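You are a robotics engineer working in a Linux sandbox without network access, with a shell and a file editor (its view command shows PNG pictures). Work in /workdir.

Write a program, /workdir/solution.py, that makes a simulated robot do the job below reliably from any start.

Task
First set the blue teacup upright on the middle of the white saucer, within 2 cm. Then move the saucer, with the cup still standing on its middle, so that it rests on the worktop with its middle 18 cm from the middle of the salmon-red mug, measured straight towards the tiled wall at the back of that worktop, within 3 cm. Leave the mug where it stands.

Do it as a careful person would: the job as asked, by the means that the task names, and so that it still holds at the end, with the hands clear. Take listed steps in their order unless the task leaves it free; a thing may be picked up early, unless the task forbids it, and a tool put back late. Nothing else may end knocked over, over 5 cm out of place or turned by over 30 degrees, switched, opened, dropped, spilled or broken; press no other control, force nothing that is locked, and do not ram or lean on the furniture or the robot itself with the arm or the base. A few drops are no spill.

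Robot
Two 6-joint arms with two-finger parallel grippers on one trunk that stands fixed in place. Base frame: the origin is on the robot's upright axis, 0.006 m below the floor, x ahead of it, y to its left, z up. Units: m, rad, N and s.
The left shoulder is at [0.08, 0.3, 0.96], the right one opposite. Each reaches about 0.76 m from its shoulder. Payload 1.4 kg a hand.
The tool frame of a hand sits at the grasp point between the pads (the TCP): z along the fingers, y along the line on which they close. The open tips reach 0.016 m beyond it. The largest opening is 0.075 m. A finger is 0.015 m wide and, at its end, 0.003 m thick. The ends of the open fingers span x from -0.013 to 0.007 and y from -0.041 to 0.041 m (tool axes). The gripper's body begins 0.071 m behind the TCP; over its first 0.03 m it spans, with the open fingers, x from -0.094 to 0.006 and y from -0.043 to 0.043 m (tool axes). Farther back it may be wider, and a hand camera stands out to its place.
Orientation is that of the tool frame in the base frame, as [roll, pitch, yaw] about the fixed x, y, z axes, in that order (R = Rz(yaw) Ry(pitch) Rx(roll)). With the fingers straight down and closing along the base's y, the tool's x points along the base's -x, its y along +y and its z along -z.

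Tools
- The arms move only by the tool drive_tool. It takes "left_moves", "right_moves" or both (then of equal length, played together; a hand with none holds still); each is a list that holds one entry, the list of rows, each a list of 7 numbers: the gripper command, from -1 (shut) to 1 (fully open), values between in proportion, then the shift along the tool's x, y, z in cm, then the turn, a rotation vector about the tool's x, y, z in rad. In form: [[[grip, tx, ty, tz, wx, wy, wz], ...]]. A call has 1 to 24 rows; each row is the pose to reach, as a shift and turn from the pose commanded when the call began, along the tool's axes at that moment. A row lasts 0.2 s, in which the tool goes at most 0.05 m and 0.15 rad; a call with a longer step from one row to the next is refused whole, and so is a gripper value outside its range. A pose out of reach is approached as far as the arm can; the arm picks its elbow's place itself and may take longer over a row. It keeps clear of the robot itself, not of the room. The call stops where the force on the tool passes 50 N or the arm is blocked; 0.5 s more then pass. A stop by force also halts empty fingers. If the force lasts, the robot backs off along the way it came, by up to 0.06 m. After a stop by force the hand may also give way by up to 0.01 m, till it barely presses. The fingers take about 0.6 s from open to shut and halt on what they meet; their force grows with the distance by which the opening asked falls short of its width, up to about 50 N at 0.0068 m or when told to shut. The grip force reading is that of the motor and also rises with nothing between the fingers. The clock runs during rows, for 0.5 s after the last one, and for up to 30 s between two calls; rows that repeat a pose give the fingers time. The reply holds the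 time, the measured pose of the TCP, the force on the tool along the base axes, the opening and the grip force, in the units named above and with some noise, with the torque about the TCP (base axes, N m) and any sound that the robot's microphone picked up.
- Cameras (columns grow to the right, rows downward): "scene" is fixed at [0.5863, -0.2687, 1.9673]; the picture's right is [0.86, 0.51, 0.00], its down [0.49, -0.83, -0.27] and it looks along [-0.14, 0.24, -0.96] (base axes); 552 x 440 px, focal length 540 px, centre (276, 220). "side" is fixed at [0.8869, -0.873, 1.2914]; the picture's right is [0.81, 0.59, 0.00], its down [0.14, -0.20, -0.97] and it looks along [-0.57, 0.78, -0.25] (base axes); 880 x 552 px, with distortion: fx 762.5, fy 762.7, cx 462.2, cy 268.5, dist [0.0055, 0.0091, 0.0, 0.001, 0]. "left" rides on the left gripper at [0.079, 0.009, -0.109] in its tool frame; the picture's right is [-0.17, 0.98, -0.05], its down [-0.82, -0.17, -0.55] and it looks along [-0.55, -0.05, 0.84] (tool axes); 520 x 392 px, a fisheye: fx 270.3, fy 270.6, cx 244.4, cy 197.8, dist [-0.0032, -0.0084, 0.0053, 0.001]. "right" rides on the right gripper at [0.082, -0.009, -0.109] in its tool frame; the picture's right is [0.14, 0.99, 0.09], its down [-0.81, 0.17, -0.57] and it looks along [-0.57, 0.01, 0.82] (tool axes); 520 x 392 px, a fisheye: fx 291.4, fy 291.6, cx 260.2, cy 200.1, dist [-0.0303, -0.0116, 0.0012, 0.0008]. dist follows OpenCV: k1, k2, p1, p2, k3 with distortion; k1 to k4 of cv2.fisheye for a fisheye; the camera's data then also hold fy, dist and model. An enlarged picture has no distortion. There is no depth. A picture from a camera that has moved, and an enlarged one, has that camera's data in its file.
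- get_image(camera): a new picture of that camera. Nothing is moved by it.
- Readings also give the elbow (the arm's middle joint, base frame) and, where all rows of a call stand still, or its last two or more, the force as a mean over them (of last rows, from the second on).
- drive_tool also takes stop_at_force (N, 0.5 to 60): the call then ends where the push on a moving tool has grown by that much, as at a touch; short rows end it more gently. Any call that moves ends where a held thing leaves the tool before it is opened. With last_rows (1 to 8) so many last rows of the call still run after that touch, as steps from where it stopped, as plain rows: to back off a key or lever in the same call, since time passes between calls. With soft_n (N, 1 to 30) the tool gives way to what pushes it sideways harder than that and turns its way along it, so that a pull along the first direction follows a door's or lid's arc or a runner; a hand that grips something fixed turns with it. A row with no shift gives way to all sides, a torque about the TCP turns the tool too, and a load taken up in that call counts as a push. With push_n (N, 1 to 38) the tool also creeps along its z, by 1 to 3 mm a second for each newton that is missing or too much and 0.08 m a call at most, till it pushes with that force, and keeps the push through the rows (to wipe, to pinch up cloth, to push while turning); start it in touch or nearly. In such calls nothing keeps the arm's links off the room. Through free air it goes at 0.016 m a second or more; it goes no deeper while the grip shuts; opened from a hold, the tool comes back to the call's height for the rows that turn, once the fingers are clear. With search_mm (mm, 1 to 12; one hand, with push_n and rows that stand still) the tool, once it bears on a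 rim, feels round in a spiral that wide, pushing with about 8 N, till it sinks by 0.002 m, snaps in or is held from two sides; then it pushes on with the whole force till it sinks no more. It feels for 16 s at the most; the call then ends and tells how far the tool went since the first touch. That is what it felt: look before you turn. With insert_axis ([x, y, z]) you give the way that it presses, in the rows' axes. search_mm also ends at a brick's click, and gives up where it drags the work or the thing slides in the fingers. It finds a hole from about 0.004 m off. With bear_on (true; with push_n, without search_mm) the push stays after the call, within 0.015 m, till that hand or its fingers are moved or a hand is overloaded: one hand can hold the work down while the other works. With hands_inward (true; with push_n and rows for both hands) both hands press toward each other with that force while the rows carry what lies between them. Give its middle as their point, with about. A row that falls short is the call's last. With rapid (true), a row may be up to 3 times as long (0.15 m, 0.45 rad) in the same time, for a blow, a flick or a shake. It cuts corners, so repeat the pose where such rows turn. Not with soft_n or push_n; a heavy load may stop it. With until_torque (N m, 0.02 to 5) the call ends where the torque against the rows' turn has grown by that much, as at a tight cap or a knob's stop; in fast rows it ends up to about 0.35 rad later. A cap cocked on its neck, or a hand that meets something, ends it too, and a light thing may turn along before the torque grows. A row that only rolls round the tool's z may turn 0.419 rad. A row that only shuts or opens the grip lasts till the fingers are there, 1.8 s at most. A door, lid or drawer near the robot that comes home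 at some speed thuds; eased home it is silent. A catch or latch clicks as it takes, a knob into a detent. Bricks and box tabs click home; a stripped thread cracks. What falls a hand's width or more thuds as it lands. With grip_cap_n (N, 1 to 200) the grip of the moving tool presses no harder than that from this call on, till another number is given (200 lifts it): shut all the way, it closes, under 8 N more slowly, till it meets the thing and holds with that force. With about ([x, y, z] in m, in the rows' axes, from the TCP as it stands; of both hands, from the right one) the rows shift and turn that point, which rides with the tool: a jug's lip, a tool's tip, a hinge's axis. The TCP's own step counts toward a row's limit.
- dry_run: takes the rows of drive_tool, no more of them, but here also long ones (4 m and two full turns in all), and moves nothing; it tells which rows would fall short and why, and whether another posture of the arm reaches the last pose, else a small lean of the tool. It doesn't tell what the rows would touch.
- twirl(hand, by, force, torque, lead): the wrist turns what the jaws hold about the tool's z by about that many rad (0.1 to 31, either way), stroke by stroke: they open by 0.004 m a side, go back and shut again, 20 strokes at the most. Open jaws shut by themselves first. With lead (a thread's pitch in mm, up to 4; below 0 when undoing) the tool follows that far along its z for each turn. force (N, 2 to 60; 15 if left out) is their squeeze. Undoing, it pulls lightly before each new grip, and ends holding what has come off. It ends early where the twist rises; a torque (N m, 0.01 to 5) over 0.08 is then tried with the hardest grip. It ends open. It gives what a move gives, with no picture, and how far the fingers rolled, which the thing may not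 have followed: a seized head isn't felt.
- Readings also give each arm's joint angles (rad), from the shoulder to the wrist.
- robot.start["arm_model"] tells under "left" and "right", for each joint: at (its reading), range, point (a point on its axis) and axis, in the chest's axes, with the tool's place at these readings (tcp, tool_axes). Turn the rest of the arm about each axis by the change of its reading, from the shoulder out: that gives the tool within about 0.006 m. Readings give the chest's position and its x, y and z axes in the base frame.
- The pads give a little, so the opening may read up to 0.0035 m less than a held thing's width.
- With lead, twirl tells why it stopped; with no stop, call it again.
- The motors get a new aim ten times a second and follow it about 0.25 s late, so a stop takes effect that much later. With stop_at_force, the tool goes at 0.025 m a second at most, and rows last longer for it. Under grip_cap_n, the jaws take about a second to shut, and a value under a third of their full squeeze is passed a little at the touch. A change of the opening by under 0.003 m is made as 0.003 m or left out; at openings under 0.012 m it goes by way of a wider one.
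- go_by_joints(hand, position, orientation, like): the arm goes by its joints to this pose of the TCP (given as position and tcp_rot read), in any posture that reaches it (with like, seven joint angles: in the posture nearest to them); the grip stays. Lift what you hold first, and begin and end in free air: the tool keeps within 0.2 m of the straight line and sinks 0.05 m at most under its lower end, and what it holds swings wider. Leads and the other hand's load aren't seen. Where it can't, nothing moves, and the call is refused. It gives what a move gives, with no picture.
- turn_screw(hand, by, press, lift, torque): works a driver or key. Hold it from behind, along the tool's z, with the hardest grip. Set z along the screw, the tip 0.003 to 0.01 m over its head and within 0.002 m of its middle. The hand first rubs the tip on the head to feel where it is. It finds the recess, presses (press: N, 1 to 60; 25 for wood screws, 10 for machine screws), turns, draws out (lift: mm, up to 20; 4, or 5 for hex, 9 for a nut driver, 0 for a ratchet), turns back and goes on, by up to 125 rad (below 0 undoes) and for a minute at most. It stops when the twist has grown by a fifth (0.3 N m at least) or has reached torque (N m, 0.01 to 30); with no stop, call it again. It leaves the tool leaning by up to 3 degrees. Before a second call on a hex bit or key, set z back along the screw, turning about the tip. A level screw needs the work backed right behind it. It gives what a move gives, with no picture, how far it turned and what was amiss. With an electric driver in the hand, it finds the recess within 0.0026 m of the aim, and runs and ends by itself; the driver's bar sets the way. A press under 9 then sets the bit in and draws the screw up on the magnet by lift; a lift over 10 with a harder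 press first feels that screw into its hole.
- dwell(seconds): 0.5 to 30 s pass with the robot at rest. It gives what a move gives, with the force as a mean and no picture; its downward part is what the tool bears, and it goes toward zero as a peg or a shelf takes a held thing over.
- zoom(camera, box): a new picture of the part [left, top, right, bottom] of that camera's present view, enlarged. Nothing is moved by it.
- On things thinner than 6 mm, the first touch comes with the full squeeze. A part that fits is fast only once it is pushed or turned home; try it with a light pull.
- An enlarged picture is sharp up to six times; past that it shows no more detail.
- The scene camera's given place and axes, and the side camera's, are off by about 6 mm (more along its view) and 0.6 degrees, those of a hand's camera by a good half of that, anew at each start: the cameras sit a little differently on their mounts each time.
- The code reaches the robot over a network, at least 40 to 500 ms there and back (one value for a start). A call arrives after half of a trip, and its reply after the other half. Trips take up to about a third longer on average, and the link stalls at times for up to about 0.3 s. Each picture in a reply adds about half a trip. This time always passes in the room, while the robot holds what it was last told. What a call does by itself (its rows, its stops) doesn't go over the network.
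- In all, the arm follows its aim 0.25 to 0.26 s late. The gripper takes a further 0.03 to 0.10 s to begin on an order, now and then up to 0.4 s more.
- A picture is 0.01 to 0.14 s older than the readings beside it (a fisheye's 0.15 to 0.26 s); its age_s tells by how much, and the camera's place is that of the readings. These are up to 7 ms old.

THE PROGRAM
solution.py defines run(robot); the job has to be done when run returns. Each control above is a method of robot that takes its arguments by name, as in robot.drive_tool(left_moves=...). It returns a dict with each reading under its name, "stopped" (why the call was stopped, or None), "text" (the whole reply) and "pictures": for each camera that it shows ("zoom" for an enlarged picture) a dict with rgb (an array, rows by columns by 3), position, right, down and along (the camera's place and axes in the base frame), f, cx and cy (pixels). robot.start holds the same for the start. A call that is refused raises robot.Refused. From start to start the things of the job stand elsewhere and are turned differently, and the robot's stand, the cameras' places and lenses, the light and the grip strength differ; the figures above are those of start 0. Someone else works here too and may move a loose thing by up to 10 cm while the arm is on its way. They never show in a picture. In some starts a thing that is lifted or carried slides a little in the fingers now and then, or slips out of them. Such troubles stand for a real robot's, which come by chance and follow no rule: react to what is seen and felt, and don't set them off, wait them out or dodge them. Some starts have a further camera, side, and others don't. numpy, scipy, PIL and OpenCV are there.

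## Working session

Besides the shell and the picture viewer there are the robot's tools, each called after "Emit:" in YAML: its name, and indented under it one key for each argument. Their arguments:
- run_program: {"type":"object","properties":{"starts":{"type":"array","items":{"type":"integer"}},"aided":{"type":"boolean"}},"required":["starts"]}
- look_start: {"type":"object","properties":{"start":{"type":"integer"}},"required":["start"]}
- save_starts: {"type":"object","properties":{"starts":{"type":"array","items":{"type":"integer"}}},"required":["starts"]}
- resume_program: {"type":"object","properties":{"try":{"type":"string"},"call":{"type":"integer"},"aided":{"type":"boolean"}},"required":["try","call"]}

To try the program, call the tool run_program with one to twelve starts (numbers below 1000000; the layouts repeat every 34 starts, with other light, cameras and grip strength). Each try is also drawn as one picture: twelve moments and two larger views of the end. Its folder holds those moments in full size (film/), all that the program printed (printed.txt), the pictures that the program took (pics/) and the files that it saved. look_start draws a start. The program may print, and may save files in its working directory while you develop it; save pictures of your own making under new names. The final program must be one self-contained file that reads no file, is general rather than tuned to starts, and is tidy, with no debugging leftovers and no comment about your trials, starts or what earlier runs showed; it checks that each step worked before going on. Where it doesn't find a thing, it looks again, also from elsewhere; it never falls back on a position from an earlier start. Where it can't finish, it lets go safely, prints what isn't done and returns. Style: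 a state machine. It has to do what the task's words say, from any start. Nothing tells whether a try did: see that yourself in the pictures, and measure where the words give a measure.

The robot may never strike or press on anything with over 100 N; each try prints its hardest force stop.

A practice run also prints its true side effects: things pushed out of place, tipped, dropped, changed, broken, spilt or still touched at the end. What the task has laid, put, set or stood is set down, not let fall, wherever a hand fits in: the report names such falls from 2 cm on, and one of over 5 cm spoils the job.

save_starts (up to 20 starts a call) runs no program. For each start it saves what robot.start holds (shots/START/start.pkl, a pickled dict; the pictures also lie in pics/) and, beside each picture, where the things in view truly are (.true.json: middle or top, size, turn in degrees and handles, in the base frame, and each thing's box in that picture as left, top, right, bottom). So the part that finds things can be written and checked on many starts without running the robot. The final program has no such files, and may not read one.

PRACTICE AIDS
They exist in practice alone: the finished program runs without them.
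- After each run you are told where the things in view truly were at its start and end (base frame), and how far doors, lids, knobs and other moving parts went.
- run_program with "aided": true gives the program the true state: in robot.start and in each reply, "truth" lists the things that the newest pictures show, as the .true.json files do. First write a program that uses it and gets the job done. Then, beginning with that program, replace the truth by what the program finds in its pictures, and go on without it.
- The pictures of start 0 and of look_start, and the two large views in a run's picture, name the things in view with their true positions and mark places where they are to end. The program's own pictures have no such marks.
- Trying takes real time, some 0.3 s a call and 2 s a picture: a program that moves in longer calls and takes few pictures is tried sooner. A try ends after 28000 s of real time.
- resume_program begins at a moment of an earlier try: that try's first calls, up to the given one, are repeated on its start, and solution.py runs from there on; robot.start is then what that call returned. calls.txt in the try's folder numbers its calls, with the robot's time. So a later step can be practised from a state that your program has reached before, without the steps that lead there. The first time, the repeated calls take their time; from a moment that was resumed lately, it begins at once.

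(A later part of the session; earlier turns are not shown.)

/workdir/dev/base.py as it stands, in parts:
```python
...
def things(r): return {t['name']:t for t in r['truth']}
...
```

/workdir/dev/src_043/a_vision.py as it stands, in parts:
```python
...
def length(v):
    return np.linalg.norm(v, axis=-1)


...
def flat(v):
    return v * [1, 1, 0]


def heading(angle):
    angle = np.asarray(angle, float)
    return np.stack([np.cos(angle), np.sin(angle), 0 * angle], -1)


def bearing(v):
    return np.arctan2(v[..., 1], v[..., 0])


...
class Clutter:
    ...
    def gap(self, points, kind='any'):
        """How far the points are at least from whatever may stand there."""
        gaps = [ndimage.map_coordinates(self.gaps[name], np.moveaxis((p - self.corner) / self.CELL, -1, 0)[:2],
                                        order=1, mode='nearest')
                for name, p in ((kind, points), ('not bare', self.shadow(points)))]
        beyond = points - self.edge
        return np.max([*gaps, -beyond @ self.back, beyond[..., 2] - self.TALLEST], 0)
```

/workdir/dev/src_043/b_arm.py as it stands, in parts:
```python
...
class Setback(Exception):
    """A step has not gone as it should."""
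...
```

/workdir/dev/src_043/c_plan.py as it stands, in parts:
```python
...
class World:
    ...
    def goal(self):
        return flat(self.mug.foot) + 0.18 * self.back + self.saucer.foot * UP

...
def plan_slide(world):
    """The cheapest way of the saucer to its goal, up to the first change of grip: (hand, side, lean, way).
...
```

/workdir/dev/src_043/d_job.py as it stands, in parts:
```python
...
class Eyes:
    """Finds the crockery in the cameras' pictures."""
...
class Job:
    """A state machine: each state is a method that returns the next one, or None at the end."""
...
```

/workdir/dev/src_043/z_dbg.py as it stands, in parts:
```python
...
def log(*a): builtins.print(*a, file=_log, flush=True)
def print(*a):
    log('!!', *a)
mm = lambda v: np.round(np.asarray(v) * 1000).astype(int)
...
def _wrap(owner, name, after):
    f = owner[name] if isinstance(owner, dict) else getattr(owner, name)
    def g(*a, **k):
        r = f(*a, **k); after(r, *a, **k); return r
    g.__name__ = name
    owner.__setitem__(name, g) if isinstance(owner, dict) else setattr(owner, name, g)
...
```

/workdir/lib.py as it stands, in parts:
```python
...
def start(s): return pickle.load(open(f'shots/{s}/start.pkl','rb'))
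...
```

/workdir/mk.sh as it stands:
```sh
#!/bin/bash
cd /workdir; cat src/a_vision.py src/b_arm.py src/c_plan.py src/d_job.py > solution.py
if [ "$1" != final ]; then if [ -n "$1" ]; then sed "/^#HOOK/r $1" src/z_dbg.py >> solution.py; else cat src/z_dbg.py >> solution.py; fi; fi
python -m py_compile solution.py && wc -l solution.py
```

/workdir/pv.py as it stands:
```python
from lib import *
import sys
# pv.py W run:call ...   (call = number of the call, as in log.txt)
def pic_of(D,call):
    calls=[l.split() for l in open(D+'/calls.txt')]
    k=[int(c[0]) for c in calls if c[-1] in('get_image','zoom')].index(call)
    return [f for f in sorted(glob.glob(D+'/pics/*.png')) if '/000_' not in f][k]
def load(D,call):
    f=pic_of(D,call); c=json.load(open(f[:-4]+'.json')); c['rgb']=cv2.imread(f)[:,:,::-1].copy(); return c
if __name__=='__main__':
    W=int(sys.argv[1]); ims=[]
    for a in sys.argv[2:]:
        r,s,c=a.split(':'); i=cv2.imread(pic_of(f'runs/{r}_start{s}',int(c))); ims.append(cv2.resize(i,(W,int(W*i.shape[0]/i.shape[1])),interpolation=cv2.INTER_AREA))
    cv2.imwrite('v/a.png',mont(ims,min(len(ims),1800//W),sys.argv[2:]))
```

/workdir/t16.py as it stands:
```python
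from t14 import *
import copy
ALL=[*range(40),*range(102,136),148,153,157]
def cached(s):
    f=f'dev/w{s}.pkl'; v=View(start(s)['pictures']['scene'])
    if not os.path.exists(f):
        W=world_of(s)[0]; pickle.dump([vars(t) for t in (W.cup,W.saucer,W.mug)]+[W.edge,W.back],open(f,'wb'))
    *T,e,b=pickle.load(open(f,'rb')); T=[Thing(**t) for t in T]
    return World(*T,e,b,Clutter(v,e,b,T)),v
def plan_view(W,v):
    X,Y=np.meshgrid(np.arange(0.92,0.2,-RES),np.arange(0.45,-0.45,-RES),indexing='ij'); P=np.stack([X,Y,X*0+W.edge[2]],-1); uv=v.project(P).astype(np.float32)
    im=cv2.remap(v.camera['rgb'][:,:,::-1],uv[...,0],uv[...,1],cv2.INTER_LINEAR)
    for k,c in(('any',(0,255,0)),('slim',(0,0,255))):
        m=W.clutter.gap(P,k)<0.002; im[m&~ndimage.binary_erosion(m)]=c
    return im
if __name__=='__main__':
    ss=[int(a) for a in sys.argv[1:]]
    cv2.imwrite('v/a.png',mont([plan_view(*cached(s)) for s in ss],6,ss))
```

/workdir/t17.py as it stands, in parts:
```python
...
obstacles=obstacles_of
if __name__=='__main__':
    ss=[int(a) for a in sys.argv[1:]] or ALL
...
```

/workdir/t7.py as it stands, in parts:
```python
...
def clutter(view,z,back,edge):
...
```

View /workdir/runs/043_start235/film.png

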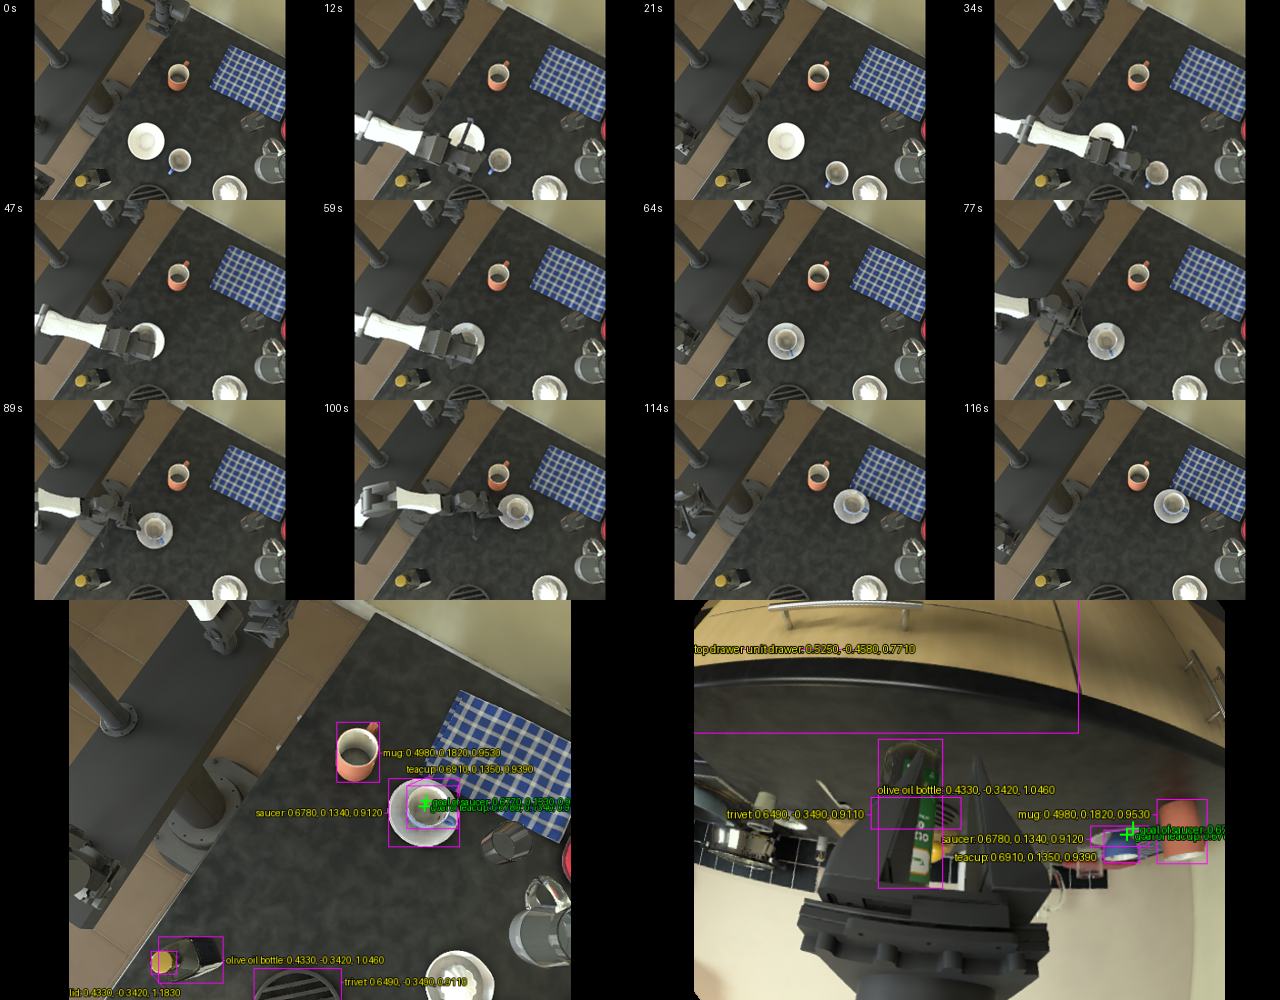

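```bash
cd /workdir && tail -32 runs/043_start235/log.txt | cut -c1-170; cat t22.py; cat > t25.py <<'E'
from t17 import *
# how often the plan ends aside of the goal, and at what extra cost the exact goal would be reached
def one(s):
    W,v=cached(s); W.cup=replace(W.cup,foot=W.saucer.foot,handle=heading(-1.0))
    for n in range(6):
        hand,side,lean,way=plan_slide(W); feet,tw=way[:,:3],way[:,3]
        W.saucer=replace(W.saucer,foot=feet[-1]);W.cup=replace(W.cup,foot=W.saucer.foot,handle=heading(bearing(W.cup.handle)+tw[-1]-tw[0]))
        if length(flat(feet[-1]-W.goal))<0.021: break
    return s,n+1,(flat(feet[-1]-W.goal)*1000).round()[:2],round(float(W.clutter.gap(W.goal[None])[0]-0.0745)*1000)
if __name__=='__main__':
    SS=sorted(int(d) for d in os.listdir('shots') if d.isdigit())
    with Pool(2) as p: R=p.map(one,SS)
    print([ (s,s%34,n,e.tolist(),g) for s,n,e,g in R if length(e)>3],len(R))
E
OMP_NUM_THREADS=1 python t25.py
```

```text
  52 shut200 [ 439 -150  931] o0.002 
  53 fit saucer [ 509 -132  921] ax[-3. -2.] s1.000 m0.47
== slide_saucer call 53 t=81.5 
  54 go [ 439 -150  932] err[-2 -1 -6] b67 e2.34 L0.0 o0.002 
  55 fit saucer [ 519 -146  914] ax[ 0. -0.] s1.000 m0.93
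  55 fit cup [ 521 -146  920] ax[ 0. -0.] s1.013 m1.00
  56 go [ 450 -104  932] err[-2 -2 -6] b67 e2.27 L0.0 o0.002 
  57 fit saucer [526 -91 914] ax[0. 0.] s1.000 m0.94
  57 fit cup [527 -91 920] ax[0. 0.] s1.013 m1.00
  58 go [502 -24 932] err[-1 -2 -5] b67 e1.86 L0.0 o0.002 
  59 fit saucer [578 -13 914] ax[0. 0.] s1.000 m0.96
  59 fit cup [580 -13 920] ax[0. 0.] s1.011 m0.90
  60 go [573  33 933] err[ 0 -2 -4] b68 e1.53 L0.0 o0.002 
  61 fit saucer [634  63 914] ax[0. 0.] s1.000 m0.92
  61 fit cup [635  64 920] ax[0. 0.] s1.010 m0.90
  62 go [632  80 934] err[-1 -2 -3] b68 e1.08 L0.0 o0.002 
  63 fit saucer [682 117 914] ax[-0.  0.] s1.000 m0.82
  63 fit cup [683 118 920] ax[-0.  0.] s1.009 m0.94
== let_go call 63 t=106.0 
  64 go [633  80 934] err[ 1 -1  0] b68 e1.08 L0.0 o0.025 
  65 go [612  57 939] err[ 0 -1 -4] b67 e1.27 L0.0 o0.025 
== withdraw call 65 t=109.4 
  66 go [ 240 -177 1065] err[-1 -1  0] b31 e1.83 L0.0 o0.025 
== survey call 67 t=115.3 
  68 search saucer [(1.48, [684, 116]), (0.86, [904, -168]), (0.64, [792, 320])]
  69 fit saucer [682 117 914] ax[-0.  0.] s1.000 m0.99
  69 fit saucer [682 117 914] ax[-0.  0.] s1.000 m0.99
  69 fit cup [683 117 920] ax[-0.  0.] s1.010 m0.95
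  69 search mug [(1.13, [504, 144]), (0.9, [500, 152]), (0.86, [496, 156])]
  70 fit mug [502 144 914] ax[-0.  0.] s1.073 m0.69
  70 fit mug [502 144 914] ax[-0.  0.] s1.074 m0.70
!! Done: the cup stands on the saucer, and the saucer behind the mug.
from t16 import *
from pv import load
ims=[];names=[]
for a in sys.argv[1:]:
    r,s=a.split(':'); D=f'runs/{r}_start{s}'
    fs=[f for f in sorted(glob.glob(D+'/pics/*_scene.png'))][1:4]
    for f in fs:
        c=json.load(open(f[:-4]+'.json')); c['rgb']=cv2.imread(f)[:,:,::-1].copy(); v=View(c,'scene')
        z=layout(int(s)%34)['z']; feet=grid(np.array([0.62,0,z]),(0.32,0.55,0),0.004)
        T=[search(v,[Thing(k,0*UP)],feet)[0][1] for k in('cup','saucer','mug')]
        for t in (T[0],T[2]): t.handle=glaze(v,t,GLAZE[t.kind])[1]
        e,b,_=front_edge(v,T[2].foot); W=World(*T,e,b,Clutter(v,e,b,T)); ims.append(plan_view(W,v)); names.append(a+':'+f[-13:-10])
cv2.imwrite('v/a.png',mont(ims,6,names))
[ 0.231 -0.3    1.039] [(array([-0.631,  0.024,  1.345,  1.529,  0.008, -0.625]), [-0.632, 0.024, 0.0, 1.585, 1.529, 1.578, -0.627]), (array([-0.006,  0.085,  1.287,  1.531, -0.006,  0.004]), [0.005, 0.086, 0.0, 1.527, 1.531, 1.576, -0.005])]
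[(1, 1, 1, [0.0, -15.0], 128), (125, 23, 1, [0.0, -15.0], 31), (133, 31, 1, [0.0, -15.0], -23)] 93
```

```bash
cd /workdir && cat > dev/h_fault.py <<'E'
_n = {'crock': 0, 'place': 0}
_crock = Eyes.crockery
def _c(s, view, floor=None):
    r = _crock(s, view, floor)
    log('   crockery', view.name, {k: mm(t.foot).tolist() for k, t in r.items()})
    if view.name == 'scene':
        _n['crock'] += 1
        if _n['crock'] == 1: r.pop('cup', None)
        if _n['crock'] == 2: r.pop('saucer', None)
        if _n['crock'] == 3: r.pop('mug', None)
    return r
Eyes.crockery = _c
_wrap(globals(), 'borrow', lambda r, things, seen: log('   borrowed', {k: mm(t.foot).tolist() for k, t in things.items()}))
_pc = Job.place_cup
def place_cup(s):
    _n['place'] += 1
    if _n['place'] <= 4: raise Setback('injected')
    return _pc(s)
Job.place_cup = place_cup
E
./mk.sh dev/h_fault.py; python - <<'E'
import pickle
for s in range(0,12):
    print(s, list(pickle.load(open(f'/workdir/shots/{s}/start.pkl','rb'))['pictures']))
E
```

```text
1271 solution.py
0 ['scene', 'right', 'left', 'side']
1 ['scene', 'right', 'left', 'side']
2 ['scene', 'right', 'left', 'side']
3 ['scene', 'right', 'left', 'side']
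4 ['scene', 'right', 'left', 'side']
5 ['scene', 'right', 'left', 'side']
6 ['scene', 'right', 'left', 'side']
7 ['scene', 'right', 'left', 'side']
8 ['scene', 'right', 'left', 'side']
9 ['scene', 'right', 'left', 'side']
10 ['scene', 'right', 'left', 'side']
11 ['scene', 'right', 'left', 'side']
```

```bash
cd /workdir && python - <<'E'
import pickle,os
print([s for s in sorted(int(d) for d in os.listdir('shots') if d.isdigit()) if 'side' not in pickle.load(open(f'/workdir/shots/{s}/start.pkl','rb'))['pictures']])
E
cat >> dev/h_fault.py <<'E'
_lf = Job.look_from
def _l(s, camera):
    if camera == 'side' and abs(s.robot.start['pictures']['scene']['position'][0] - 0.5863) > 1e-4: return {}
    return _lf(s, camera)
Job.look_from = _l
E
./mk.sh dev/h_fault.py
```

```text
[]
1276 solution.py
```

Emit:
run_program:
  starts: [0,3,29]
  aided: true

```text
start 0: the program ran to its end; ended at 164 s after 110 calls; force stops 0; side effects: none; picture: runs/044_start0/film.png
truly, at the start (base frame, m): teacup middle [0.66, -0.175, 0.946], turned -86.0 degrees; saucer middle [0.477, -0.122, 0.925], turned -28.0 degrees; deep worktop top [0.881, -0.154, 0.916], turned -97.0 degrees; lid middle [0.403, -0.345, 1.01], turned -160.0 degrees; spice jar middle [0.403, -0.345, 0.965], turned -160.0 degrees; squash bottle middle [0.545, 0.195, 1.029], turned -151.0 degrees; squash bottle cap middle [0.545, 0.195, 1.139], turned -151.0 degrees; mug middle [0.473, 0.029, 0.961], turned 83.0 degrees; teaspoon middle [0.571, -0.545, 0.923], turned 34.0 degrees; top drawer unit drawer middle [0.526, -0.446, 0.784], slid to 0.0 (shut 0.0, open 0.475); trivet middle [0.61, -0.384, 0.924], turned -37.0 degrees
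truly, at the end (base frame, m): teacup middle [0.666, -0.011, 0.953], turned -17.0 degrees; saucer middle [0.655, -0.009, 0.925], turned 0.0 degrees; deep worktop top [0.881, -0.154, 0.916], turned -97.0 degrees; lid middle [0.403, -0.345, 1.01], turned -160.0 degrees; spice jar middle [0.403, -0.345, 0.965], turned -160.0 degrees; squash bottle middle [0.545, 0.195, 1.029], turned -151.0 degrees; squash bottle cap middle [0.545, 0.195, 1.139], turned -151.0 degrees; mug middle [0.473, 0.029, 0.961], turned 83.0 degrees; trivet middle [0.61, -0.384, 0.924], turned -37.0 degrees; top drawer unit drawer middle [0.526, -0.446, 0.784], slid to 0.0 (shut 0.0, open 0.475); teaspoon middle [0.571, -0.545, 0.923], turned 34.0 degrees
truly, parts that move: top drawer unit drawer slides from 0 (shut) to 475 (open) mm: 0 at the start, 0 to 0 on the way, 0 at the end; second drawer unit drawer slides from 0 (shut) to 475 (open) mm: 0 at the start, 0 to 0 on the way, 0 at the end

start 3: the program ran to its end; ended at 458 s after 365 calls; force stops 0; side effects: teacup broken; vinegar bottle was pushed out of place; teacup was dropped, not set down; teacup was let fall 6092 cm into its place; picture: runs/044_start3/film.png
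truly, at the start (base frame, m): teacup middle [0.744, 0.012, 0.942], turned -71.0 degrees; saucer middle [0.507, -0.114, 0.921], turned 55.0 degrees; deep worktop top [0.912, 0.044, 0.912], turned -91.0 degrees; mug middle [0.494, 0.202, 0.963], turned 89.0 degrees; top drawer unit drawer middle [0.586, -0.28, 0.78], slid to 0.0 (shut 0.0, open 0.475); condiment bottle middle [0.592, 0.364, 1.028], turned 104.0 degrees; second drawer unit drawer middle [0.586, -0.28, 0.637], slid to 0.0 (shut 0.0, open 0.475); teaspoon middle [0.664, -0.375, 0.919], turned -23.0 degrees; lid middle [0.592, 0.364, 1.139], turned 104.0 degrees; right crockery cupboard door middle [0.4, 0.193, 0.512], turned to 0.0 degrees (shut 0.0, open 108.0); trivet middle [0.709, -0.238, 0.92], turned -85.0 degrees; left crockery cupboard door middle [0.408, 0.522, 0.512], turned to 0.0 degrees (shut 0.0, open 108.0)
truly, at the end (base frame, m): teacup middle [7.621, -23.773, -59.99], turned 72.0 degrees; saucer middle [0.507, -0.114, 0.921], turned 55.0 degrees; deep worktop top [0.912, 0.044, 0.912], turned -91.0 degrees; mug middle [0.494, 0.202, 0.963], turned 89.0 degrees; condiment bottle middle [0.542, 0.503, 1.028], turned 77.0 degrees; lid middle [0.542, 0.503, 1.139], turned 77.0 degrees; top drawer unit drawer middle [0.586, -0.28, 0.78], slid to 0.0 (shut 0.0, open 0.475)
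truly, parts that move: top drawer unit drawer slides from 0 (shut) to 475 (open) mm: 0 at the start, 0 to 0 on the way, 0 at the end; second drawer unit drawer slides from 0 (shut) to 475 (open) mm: 0 at the start, 0 to 0 on the way, 0 at the end; right crockery cupboard door turns from 0 (shut) to 108 (open) degrees: 0 at the start, 0 to 0 on the way, 0 at the end; left crockery cupboard door turns from 0 (shut) to 108 (open) degrees: 0 at the start, 0 to 0 on the way, 0 at the end

start 29: the program ran to its end; ended at 225 s after 136 calls; force stops 0; side effects: none; picture: runs/044_start29/film.png
truly, at the start (base frame, m): teacup middle [0.74, 0.056, 0.948], turned -85.0 degrees; saucer middle [0.491, -0.045, 0.927], turned -8.0 degrees; deep worktop top [0.888, 0.061, 0.917], turned -96.0 degrees; beer bottle middle [0.502, 0.325, 1.057], turned -92.0 degrees; mug middle [0.487, 0.185, 0.961], turned 84.0 degrees; beer bottle cap middle [0.502, 0.325, 1.193], turned -92.0 degrees; olive oil bottle middle [0.507, -0.262, 1.061], turned 173.0 degrees; lid middle [0.507, -0.262, 1.199], turned 173.0 degrees; juice glass middle [0.614, -0.412, 0.958], turned -124.0 degrees; oven temperature dial middle [0.5, -0.697, 0.82], turned to 0.0 degrees (shut 0.0, open 270.0); top drawer unit drawer middle [0.536, -0.235, 0.786], slid to 0.0 (shut 0.0, open 0.475); teaspoon middle [0.639, -0.321, 0.924], turned -46.0 degrees
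truly, at the end (base frame, m): teacup middle [0.669, 0.146, 0.954], turned -30.0 degrees; saucer middle [0.661, 0.153, 0.927], turned 41.0 degrees; deep worktop top [0.888, 0.061, 0.917], turned -96.0 degrees; beer bottle middle [0.502, 0.325, 1.057], turned -92.0 degrees; olive oil bottle middle [0.507, -0.262, 1.061], turned 173.0 degrees; mug middle [0.487, 0.185, 0.961], turned 84.0 degrees; beer bottle cap middle [0.502, 0.325, 1.193], turned -92.0 degrees; lid middle [0.507, -0.262, 1.199], turned 173.0 degrees; top drawer unit drawer middle [0.536, -0.235, 0.786], slid to 0.0 (shut 0.0, open 0.475); juice glass middle [0.614, -0.412, 0.958], turned -124.0 degrees; teaspoon middle [0.639, -0.321, 0.924], turned -46.0 degrees
truly, parts that move: oven temperature dial turns from 0 (shut) to 270 (open) degrees: 0 at the start, 0 to 0 on the way, 0 at the end; top drawer unit drawer slides from 0 (shut) to 475 (open) mm: 0 at the start, 0 to 0 on the way, 0 at the end; second drawer unit drawer slides from 0 (shut) to 475 (open) mm: 0 at the start, 0 to 0 on the way, 0 at the end
```

View /workdir/runs/044_start3/film.png

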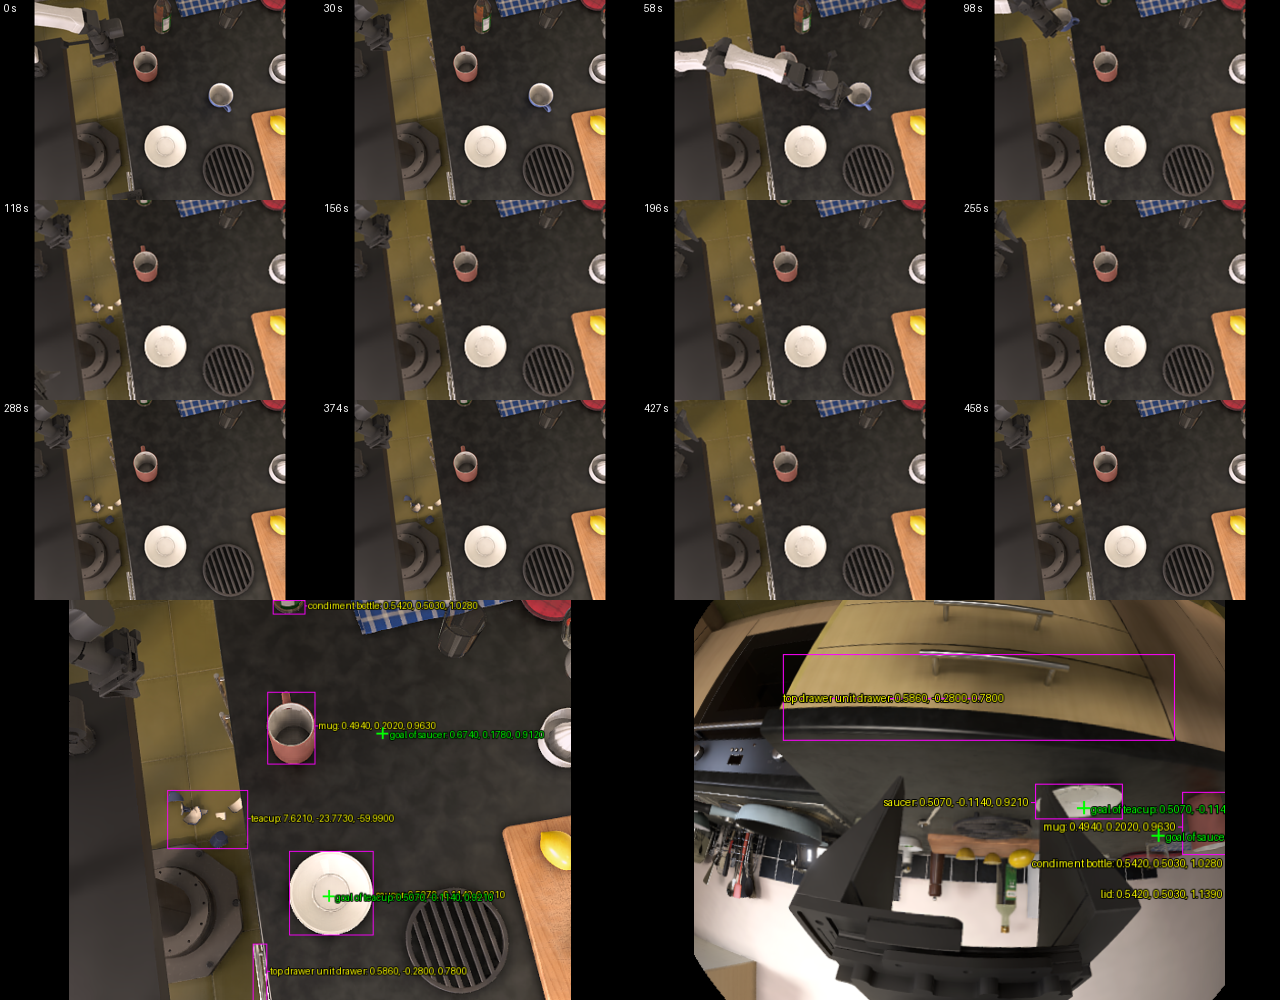

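```bash
cd /workdir && grep -v 'search' runs/044_start3/log.txt | head -150 | cut -c1-190
```

```text
  1 go [ 303 -302 1018] err[-2  0 -1] b0 e1.36 L0.0 o0.075 T[740  24 942]y-71t0 S[ 507 -114  921]y55t0
  3 go [ 302  300 1018] err[-3  0 -1] b1 e1.37 L0.0 o0.075 T[740  24 942]y-71t0 S[ 507 -114  921]y55t0
== survey call 4 t=6.8 
  6 fit saucer [ 511 -109  918] ax[-0.  0.] s1.000 m1.00
  6 fit saucer [ 511 -109  918] ax[-0.  0.] s1.000 m1.00
  6 fit cup [ 539 -112  924] ax[-0. -1.] s1.002 m0.15
  7 fit cup [741  28 918] ax[0. 0.] s1.015 m0.88
  7 fit cup [741  28 918] ax[0. 0.] s1.017 m0.88
  8 fit mug [496 185 918] ax[-0.  0.] s1.078 m0.72
  8 fit mug [496 185 918] ax[-0.  0.] s1.078 m0.72
   crockery scene {'saucer': [511, -109, 918], 'cup': [741, 28, 918], 'mug': [496, 185, 918]}
   borrowed {'saucer': [511, -109, 918], 'mug': [496, 185, 918]}
  9 go [ 250 -194 1234] err[ 2  3 -2] b50 e0.91 L0.0 o0.075 T[740  24 942]y-71t0 S[ 507 -114  921]y55t0
  11 fit saucer [ 508 -131  901] ax[1. 2.] s1.000 m1.00
  11 fit saucer [ 508 -131  900] ax[1. 2.] s1.000 m1.00
  11 fit cup [ 468 -140  907] ax[1. 1.] s1.000 m0.12
  12 fit cup [731  -2 893] ax[1. 2.] s1.001 m0.86
  12 fit cup [731  -3 894] ax[2. 2.] s1.002 m0.88
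  13 fit mug [ 728 -439  906] ax[1. 2.] s1.016 m0.59
  13 fit mug [ 729 -439  906] ax[1. 2.] s1.015 m0.61
   crockery right {'saucer': [508, -131, 900], 'cup': [731, -3, 894], 'mug': [729, -439, 906]}
   borrowed {'saucer': [511, -109, 918], 'mug': [496, 185, 918], 'cup': [499, 622, 918]}
== reach_for_cup call 14 t=16.9 
  16 go [ 439  600 1044] err[ 0 -1 -3] b27 e0.62 L0.0 o0.0416 T[740  24 942]y-71t0 S[ 507 -114  921]y55t0
== pinch_cup call 16 t=24.9 ('left', 1, 15, 0)
  17 fit cup [518 643 961] ax[ 6. -3.] s1.000 m0.13
!! pinch_cup: the cup is not where it was
== withdraw call 17 t=24.9 
  18 go [ 220  409 1051] err[ 0 -1  1] b30 e1.82 L0.0 o0.0416 T[740  24 942]y-71t0 S[ 507 -114  921]y55t0
== survey call 19 t=30.3 
  21 fit saucer [ 511 -109  918] ax[-0.  0.] s1.000 m1.00
  21 fit saucer [ 511 -109  918] ax[-0.  0.] s1.000 m1.00
  21 fit cup [ 540 -116  924] ax[-1.  0.] s1.003 m0.14
  22 fit cup [741  28 918] ax[0. 0.] s1.015 m0.88
  22 fit cup [741  28 918] ax[0. 0.] s1.016 m0.88
  23 fit mug [496 185 918] ax[-0.  0.] s1.079 m0.69
  23 fit mug [496 185 918] ax[-0.  0.] s1.079 m0.70
   crockery scene {'saucer': [511, -109, 918], 'cup': [741, 28, 918], 'mug': [496, 185, 918]}
   borrowed {'cup': [741, 28, 918], 'mug': [496, 185, 918]}
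  24 go [ 249 -193 1236] err[1 4 0] b50 e0.89 L0.0 o0.075 T[740  24 942]y-71t0 S[ 507 -114  921]y55t0
  26 fit saucer [ 508 -131  901] ax[1. 2.] s1.000 m1.00
  26 fit saucer [ 508 -131  901] ax[1. 2.] s1.000 m1.00
  26 fit cup [ 468 -140  907] ax[1. 2.] s1.000 m0.11
  27 fit cup [731  -2 894] ax[1. 2.] s1.001 m0.87
  27 fit cup [731  -3 894] ax[2. 2.] s1.002 m0.88
  28 fit mug [ 729 -440  906] ax[1. 2.] s1.016 m0.60
  28 fit mug [ 729 -440  906] ax[1. 2.] s1.014 m0.61
   crockery right {'saucer': [508, -131, 901], 'cup': [731, -3, 894], 'mug': [729, -440, 906]}
   borrowed {'cup': [741, 28, 918], 'mug': [496, 185, 918], 'saucer': [275, 494, 917]}
== reach_for_cup call 29 t=39.6 
  31 go [ 669   66 1035] err[-2 -1  1] b51 e0.50 L0.0 o0.0506 T[740  24 942]y-71t0 S[ 507 -114  921]y55t0
== pinch_cup call 31 t=48.4 ('left', -1, -25, 0)
  32 fit cup [740  30 913] ax[1. 0.] s1.000 m0.79
  33 go [687  60 989] err[ 0 -1  1] b51 e0.53 L0.0 o0.0506 T[740  24 942]y-71t0 S[ 507 -114  921]y55t0
  34 fit cup [741  27 912] ax[1. 0.] s1.000 m0.77
  35 go [687  57 987] err[-1 -1 -1] b50 e0.50 L0.0 o0.0506 T[740  24 942]y-71t0 S[ 507 -114  921]y55t0
  36 go [702  50 956] err[-1  0 -2] b50 e0.36 L0.0 o0.0506 T[740  24 942]y-71t0 S[ 507 -114  921]y55t0
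  37 shut7 [704  50 955] o0.0114 T[742  24 952]y-73t22 S[ 507 -114  921]y55t0
  38 shut15 [698  52 943] o0.0048 T[737  28 955]y-78t41 S[ 507 -114  921]y55t0
  39 shut30 [699  52 943] o0.0048 T[738  28 955]y-78t41 S[ 507 -114  921]y55t0
== carry_cup call 39 t=60.6 
  40 go [690  55 950] err[ -4   1 -22] b47 e0.43 L1.5 o0.0048 T[730  32 959]y-77t40 S[ 507 -114  921]y55t0
  41 go [693  55 963] err[-1  1 -9] b49 e0.46 L3.2 o0.0048 T[732  31 974]y-78t42 S[ 507 -114  921]y55t0
  42 go [696  54 973] err[2 0 0] b51 e0.46 L3.9 o0.0048 T[735  30 985]y-79t43 S[ 507 -114  921]y55t0
  43 fit cup [757  19 961] ax[-40.  16.] s1.000 m0.74
  45 go [ 235  466 1001] err[-3  0  2] b13 e1.78 L3.9 o0.0048 T[272 494 978]y0t7 S[ 507 -114  921]y55t0
!! place_cup: injected
== carry_cup call 45 t=75.8 
  46 go [ 223  459 1031] err[-2  0  2] b21 e1.79 L3.9 o0.0048 T[ 262  489 1016]y-1t15 S[ 507 -114  921]y55t0
  47 fit cup [267 492 986] ax[-11.  -9.] s1.000 m0.82
  48 go [ 232  460 1027] err[-2  0 -3] b21 e1.78 L3.9 o0.0048 T[ 268  491 1012]y4t15 S[ 507 -114  921]y55t0
!! place_cup: injected
== carry_cup call 48 t=80.2 
  49 go [ 216  451 1062] err[-1  1  4] b31 e1.79 L3.9 o0.0048 T[ 254  484 1059]y2t25 S[ 507 -114  921]y55t0
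  50 fit cup [ 264  490 1027] ax[-20. -13.] s1.000 m0.80
  51 go [ 223  454 1058] err[ 0  1 -2] b29 e1.77 L3.9 o0.0048 T[ 261  487 1052]y2t23 S[ 507 -114  921]y55t0
!! place_cup: injected
== carry_cup call 51 t=84.9 
  52 go [ 202  444 1092] err[-1  3  4] b40 e1.78 L3.9 o0.0048 T[ 240  477 1099]y0t33 S[ 507 -114  921]y55t0
  53 go [ 203  442 1085] err[ 0  0 -2] b38 e1.78 L3.1 o0.0048 T[ 241  475 1090]y0t32 S[ 507 -114  921]y55t0
  54 fit cup [ 256  481 1057] ax[-26. -16.] s1.000 m0.74
  55 go [ 205  447 1088] err[-2  0  0] b38 e1.79 L3.1 o0.0048 T[ 244  478 1092]y-4t32 S[ 507 -114  921]y55t0
!! place_cup: injected
== put_cup_aside call 55 t=91.0 
  56 go [228 463 998] err[-4 -2 -2] b12 e1.79 L3.1 o0.0048 T[264 492 972]y0t5 S[ 507 -114  921]y55t0
  57 fit cup [266 492 944] ax[-3. -4.] s1.000 m0.77
  58 go [322 385 996] err[-3 -1 -3] b13 e1.67 L3.1 o0.0048 T[363 399 972]y-16t7 S[ 507 -114  921]y55t0
  59 go [327 388 972] err[0 1 4] b7 e1.66 L3.1 o0.0048 T[365 400 943]y-15t2 S[ 507 -114  921]y55t0
  60 go [327 386 970] err[ 0 -1  5] b8 e1.67 L0.0 o0.0048 T[365 400 943]y-15t3 S[ 507 -114  921]y55t0
  61 go [323 385 966] err[-4 -1 -1] b6 e1.68 L0.0 o0.0128 T[362 400 942]y-14t11 S[ 507 -114  921]y55t0
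== let_go call 61 t=103.9 
  62 go [321 384 965] err[-2 -1 -1] b6 e1.68 L0.0 o0.0298 T[343 403 928]y-16t49 S[ 507 -114  921]y55t0
     TEXT ['heard: crash']
  63 go [ 318  383 1012] err[-2 -1  1] b6 e1.51 L0.0 o0.0298 T[  7617 -23785 -59990]y72t97 S[ 507 -114  921]y55t0
== withdraw call 63 t=107.6 
  64 go [ 247  370 1056] err[ 0 -2  2] b31 e1.82 L0.0 o0.0298 T[  7617 -23785 -59990]y72t97 S[ 507 -114  921]y55t0
== survey call 65 t=110.8 
  67 fit saucer [ 511 -109  918] ax[-0.  0.] s1.000 m1.00
  67 fit saucer [ 511 -109  918] ax[-0.  0.] s1.000 m1.00
  67 fit cup [ 540 -116  924] ax[-1.  0.] s1.003 m0.14
  68 fit cup [348  68 918] ax[-0.  0.] s0.999 m0.07
  68 fit cup [348  68 917] ax[-0.  0.] s0.998 m0.07
  69 fit cup [841 324 918] ax[-0. -0.] s1.002 m0.16
  69 fit cup [841 324 918] ax[-0. -0.] s1.004 m0.16
  70 fit cup [344 -39 918] ax[ 0. -0.] s1.001 m0.07
  70 fit cup [342 -40 918] ax[ 0. -0.] s1.001 m0.08
  71 fit cup [410  46 938] ax[-51.  16.] s1.000 m0.10
  71 fit cup [415  47 938] ax[-55.  13.] s1.000 m0.14
  72 fit cup [832 364 929] ax[ 16. -38.] s0.999 m0.23
  72 fit cup [832 365 929] ax[ 15. -39.] s1.000 m0.24
  73 fit cup [308  90 938] ax[ 49. -20.] s1.000 m0.09
  73 fit cup [309  87 938] ax[ 49. -17.] s1.000 m0.09
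  74 fit mug [496 185 918] ax[-0.  0.] s1.079 m0.68
  74 fit mug [496 185 918] ax[-0.  0.] s1.079 m0.70
   crockery scene {'saucer': [511, -109, 918], 'mug': [496, 185, 918]}
   borrowed {'saucer': [511, -109, 918]}
  75 go [ 250 -194 1236] err[ 2  3 -1] b50 e0.89 L0.0 o0.075 T[  7617 -23785 -59990]y72t97 S[ 507 -114  921]y55t0
  77 fit saucer [ 508 -131  901] ax[1. 2.] s1.000 m1.00
  77 fit saucer [ 508 -131  901] ax[1. 2.] s1.000 m1.00
  77 fit cup [ 472 -148  907] ax[1. 1.] s1.000 m0.11
  78 fit cup [649 536 892] ax[ 10. -13.] s1.000 m0.14
  78 fit cup [648 534 893] ax[ 10. -13.] s1.000 m0.15
  79 fit cup [ 858 -166  911] ax[58. 20.] s0.991 m0.45
  79 fit cup [ 872 -165  907] ax[59. 21.] s0.985 m0.51
  80 fit cup [929   8 910] ax[35. 50.] s0.999 m0.17
  80 fit cup [918   8 915] ax[44. 45.] s1.006 m0.21
  81 fit mug [ 729 -440  906] ax[1. 2.] s1.015 m0.62
  81 fit mug [ 729 -440  906] ax[1. 2.] s1.014 m0.62
   crockery right {'saucer': [508, -131, 901], 'mug': [729, -440, 906]}
   borrowed {'saucer': [511, -109, 918], 'mug': [732, -418, 918]}
  83 go [ 249  195 1234] err[ 1 -2 -3] b50 e0.91 L0.0 o0.0298 T[  7617 -23785 -59990]y72t97 S[ 507 -114  921]y55t0
  85 fit saucer [513 -90 900] ax[ 1. -1.] s1.000 m1.00
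  85 fit saucer [513 -90 900] ax[ 1. -1.] s1.000 m1.00
  85 fit cup [472 -45 906] ax[ 1. -1.] s1.000 m0.12
  86 fit cup [923 385 916] ax[-16.  12.] s0.999 m0.18
  86 fit cup [926 386 915] ax[-16.  11.] s0.997 m0.18
  87 fit cup [891 380 926] ax[48. 20.] s0.999 m0.21
  87 fit cup [892 380 926] ax[48. 20.] s0.999 m0.22
  88 fit cup [931 439 928] ax[31. 41.] s1.001 m0.18
  88 fit cup [930 440 929] ax[33. 39.] s1.001 m0.18
  89 fit mug [ 741 -269  893] ax[ 1. -1.] s1.005 m0.57
  89 fit mug [ 741 -270  893] ax[ 1. -1.] s1.004 m0.58
   crockery left {'saucer': [513, -90, 900], 'mug': [741, -270, 893]}
   borrowed {'saucer': [511, -109, 918], 'mug': [732, -418, 918]}
!! survey: no camera shows the cup
== survey call 90 t=140.0 
  92 fit saucer [ 511 -109  918] ax[-0.  0.] s1.000 m1.00
  92 fit saucer [ 511 -109  918] ax[-0.  0.] s1.000 m1.00
  92 fit cup [ 538 -120  924] ax[-0. -1.] s1.003 m0.14
  93 fit cup [348  68 918] ax[-0.  0.] s0.999 m0.08
```

```bash
cd /workdir && for s in 0 29; do echo == $s; grep -B2 'crockery\|borrowed' runs/044_start$s/log.txt | grep 'fit mug\|crockery\|borrowed' | cut -c1-150; grep '!!' runs/044_start$s/log.txt; done; ls runs/044_start3/pics | head -30; cat t14.py | head -40
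```

```text
== 0
  6 fit mug [478  13 912] ax[-0. -0.] s0.977 m0.73
  6 fit mug [478  13 912] ax[-0. -0.] s0.976 m0.74
   crockery scene {'saucer': [488, -119, 912], 'cup': [668, -157, 912], 'mug': [478, 13, 912]}
  12 fit mug [478   0 925] ax[ 0. -0.] s0.956 m0.77
  12 fit mug [478   1 925] ax[ 0. -0.] s0.955 m0.77
   crockery side {'saucer': [484, -130, 925], 'cup': [664, -174, 925], 'mug': [478, 1, 925]}
   borrowed {'saucer': [488, -119, 912], 'mug': [478, 13, 912], 'cup': [664, -162, 912]}
  49 fit mug [478  13 912] ax[-0. -0.] s0.978 m0.71
  49 fit mug [478  13 912] ax[-0. -0.] s0.977 m0.74
   crockery scene {'saucer': [488, -119, 912], 'cup': [613, -144, 912], 'mug': [478, 13, 912]}
  55 fit mug [483 -11 930] ax[ 0. -0.] s0.944 m0.77
  55 fit mug [483 -11 930] ax[ 0. -0.] s0.942 m0.77
   crockery side {'saucer': [490, -140, 930], 'cup': [613, -167, 929], 'mug': [483, -11, 930]}
   borrowed {'cup': [613, -144, 912], 'mug': [478, 13, 912], 'saucer': [485, -116, 912]}
  83 fit mug [478  13 912] ax[ 0. -0.] s0.977 m0.71
  83 fit mug [478  13 912] ax[ 0. -0.] s0.977 m0.73
   crockery scene {'saucer': [488, -119, 912], 'cup': [488, -118, 918], 'mug': [478, 13, 912]}
  87 fit mug [475   7 922] ax[ 0. -0.] s0.964 m0.71
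  87 fit mug [474   7 922] ax[ 0. -0.] s0.963 m0.72
   crockery side {'saucer': [481, -125, 922], 'cup': [483, -127, 929], 'mug': [474, 7, 922]}
   borrowed {'saucer': [488, -119, 912], 'cup': [488, -118, 918], 'mug': [482, 14, 912]}
  110 fit mug [478  13 912] ax[-0. -0.] s0.977 m0.74
  110 fit mug [478  13 912] ax[-0. -0.] s0.977 m0.74
   crockery scene {'saucer': [663, -3, 912], 'cup': [662, -3, 918], 'mug': [478, 13, 912]}
!! place_cup: injected
!! place_cup: injected
!! place_cup: injected
!! place_cup: injected
!! Done: the cup stands on the saucer, and the saucer behind the mug.
!! END cup [-1  2] t0 saucer [6 2] t=162.2
== 29
  6 fit mug [486 171 926] ax[0. 0.] s0.931 m0.79
  6 fit mug [486 171 926] ax[0. 0.] s0.930 m0.76
   crockery scene {'saucer': [491, -41, 926], 'cup': [737, 70, 927], 'mug': [486, 171, 926]}
   borrowed {'saucer': [491, -41, 926], 'mug': [486, 171, 926]}
  11 fit mug [488 172 950] ax[-1. -3.] s0.928 m0.63
  11 fit mug [488 172 950] ax[-1. -3.] s0.928 m0.62
   crockery right {'saucer': [493, -38, 941], 'cup': [734, 69, 948], 'mug': [488, 172, 950]}
   borrowed {'saucer': [491, -41, 926], 'mug': [486, 171, 926], 'cup': [732, 69, 927]}
  32 fit mug [486 171 926] ax[0. 0.] s0.931 m0.77
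  32 fit mug [486 171 926] ax[0. 0.] s0.930 m0.77
   crockery scene {'saucer': [491, -41, 926], 'cup': [746, 71, 927], 'mug': [486, 171, 926]}
   borrowed {'cup': [746, 71, 927], 'mug': [486, 171, 926]}
  37 fit mug [488 172 951] ax[-1. -3.] s0.930 m0.65
  37 fit mug [488 172 951] ax[-1. -3.] s0.929 m0.65
   crockery right {'saucer': [494, -38, 941], 'cup': [743, 71, 949], 'mug': [488, 172, 951]}
   borrowed {'cup': [746, 71, 927], 'mug': [486, 171, 926], 'saucer': [492, -39, 926]}
  77 fit mug [486 171 926] ax[0. 0.] s0.931 m0.77
  77 fit mug [486 171 926] ax[0. 0.] s0.930 m0.77
   crockery scene {'saucer': [491, -41, 926], 'cup': [610, 12, 927], 'mug': [486, 171, 926]}
   borrowed {'saucer': [491, -41, 926], 'cup': [610, 12, 927]}
  82 fit mug [488 171 950] ax[-1. -3.] s0.929 m0.62
  82 fit mug [488 171 950] ax[-1. -3.] s0.929 m0.62
   crockery right {'saucer': [493, -38, 941], 'cup': [607, 12, 945], 'mug': [488, 171, 950]}
   borrowed {'saucer': [491, -41, 926], 'cup': [610, 12, 927], 'mug': [486, 169, 926]}
  111 fit mug [486 171 926] ax[0. 0.] s0.930 m0.77
  111 fit mug [487 171 926] ax[0. 0.] s0.930 m0.78
   crockery scene {'saucer': [491, -41, 926], 'cup': [490, -41, 933], 'mug': [487, 171, 926]}
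  136 fit mug [486 171 926] ax[-0. -0.] s0.931 m0.79
  136 fit mug [486 171 926] ax[-0. -0.] s0.930 m0.76
   crockery scene {'saucer': [662, 155, 926], 'cup': [659, 153, 933], 'mug': [486, 171, 926]}
!! carry_cup: stopped in row 5 (left hand): the held thing left the tool; the commanded pose is now the measured one
!! place_cup: injected
!! place_cup: injected
!! place_cup: injected
!! place_cup: injected
!! Done: the cup stands on the saucer, and the saucer behind the mug.
!! END cup [-3 -1] t0 saucer [-3  5] t=223.3
000_left.json
000_left.png
000_right.json
000_right.png
000_scene.json
000_scene.png
000_side.json
000_side.png
006_scene.json
006_scene.png
007_zoom.json
007_zoom.png
008_zoom.json
008_zoom.png
009_zoom.json
009_zoom.png
011_right.json
011_right.png
013_zoom.json
013_zoom.png
014_zoom.json
014_zoom.png
015_zoom.json
015_zoom.png
020_left.json
020_left.png
024_scene.json
024_scene.png
025_zoom.json
025_zoom.png
from t8 import *
import re
# true clearance of the planned postures
def obstacles(s):
    out={}
    T={}
    for k in (s,s+34,s+102,s+136):
        if os.path.exists(f'shots/{k}'): T.update(truth(k))
    for n,t in T.items():
        if n in('teacup','saucer','mug') or 'centre' not in t: continue
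        c=np.array(t['centre'])
        if c[2]>0.9 and c[0]<1 and abs(c[1])<0.7 and max(t['size'][:2])<0.25: out[n]=(c,np.mean(t['size'][:2])/2,c[2]+t['size'][2]/2)
    return out
def clear(s,hand,qs):
    place,axes,elbow,wrist=forward(hand,qs)
    root=place-axes@TOOL
    C=np.concatenate([place[:,None]+HAND_BALLS[:,:3]@axes.transpose(0,2,1),elbow[:,None]+ARM_SHARES[:,None]*(wrist-elbow)[:,None]],1); R=np.r_[HAND_BALLS[:,3],ARM_RADIUS+0*ARM_SHARES]
    g=[((np.maximum(length(flat(C-c))-r,C[...,2]-top)-R).min(),n) for n,(c,r,top) in obstacles(s).items()]
    g=min(g,default=(1,''))
    return f'{g[0]*1000:.0f}:{g[1]}' if g[0]<0.05 else '-'
def report(s,W):
    hand,side,toward=choose_cup_grip(W); c,q,toward,lean=plan_pinch(W,hand,side,W.cup,[toward])[:4]
    hover=shifted(hand,q,0.07*out_of_cup(W.cup,forward(hand,q)[1])+0.01*UP)
    q2=plan_set_down(W,hand,pinched_cup(side),cup_on(W.saucer))[1]
    tr=lambda q:clear(s,hand,subdivide(hand,np.r_[[FOLDED],plan_transit(W,hand,q)],0.02))
    o=f'{s} cup {hand[0]}{side} {tr(hover)} {clear(s,hand,np.linspace(q,q2,9))} {tr(shifted(hand,q2,0.04*UP))}'
    for k in range(4):
        W.cup=replace(W.cup,foot=W.saucer.foot)
        try: hand,side,way=plan_slide(W)
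        except Setback: o+=' | NONE'; break
        feet,tw=way[:,:3],way[:,3]
        pl,ax=rim_pinch(W.saucer,tw,SAUCER_RIM_LEAN,side); qs=inverse(hand,pl+feet-feet[0],ax)
        o+=f' | {hand[0]}{side} {np.degrees(tw[0]):.0f}>{np.degrees(tw[-1]):.0f} {tr(shifted(hand,qs[0],0.06*UP-0.04*heading(tw[0])))} {clear(s,hand,qs)} '
        W.saucer=replace(W.saucer,foot=feet[-1]);W.cup=replace(W.cup,foot=W.saucer.foot)
        o+=tr(shifted(hand,qs[-1],off_saucer(tw[-1])[1]))
        if length(flat(feet[-1]-W.goal))<0.021: break
    print(o,flush=True)
if __name__=='__main__':
  for s in [int(a) for a in sys.argv[1:]] or range(34): report(s,world_of(s)[0])
```

```bash
cd /workdir && python - <<'E'
import cv2,glob,numpy as np
fs=[sorted(glob.glob('runs/044_start3/pics/*_right.png'))[1], sorted(glob.glob('runs/044_start3/pics/*_left.png'))[-1], sorted(glob.glob('runs/044_start29/pics/*_right.png'))[1]]
print(fs)
cv2.imwrite('v/a.png',np.hstack([cv2.imread(f) for f in fs]))
E
grep 'search mug' runs/044_start3/log.txt | head -8
```

```text
['runs/044_start3/pics/011_right.png', 'runs/044_start3/pics/395_left.png', 'runs/044_start29/pics/008_right.png']
  7 search mug [(1.25, [496, 184]), (1.01, [584, 324]), (0.95, [580, 324])]
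  12 search mug [(1.26, [716, -436]), (1.11, [732, -440]), (1.07, [500, 164])]
  22 search mug [(1.26, [496, 184]), (1.0, [584, 324]), (0.95, [580, 324])]
  27 search mug [(1.26, [716, -436]), (1.11, [732, -440]), (1.04, [500, 164])]
  73 search mug [(1.25, [496, 184]), (0.91, [500, 196]), (0.9, [908, -120])]
  80 search mug [(1.26, [716, -436]), (1.11, [732, -440]), (1.03, [500, 164])]
  88 search mug [(1.13, [724, -256]), (1.02, [496, 200]), (1.01, [736, -268])]
  98 search mug [(1.25, [496, 184]), (0.91, [500, 196]), (0.9, [908, -120])]
```

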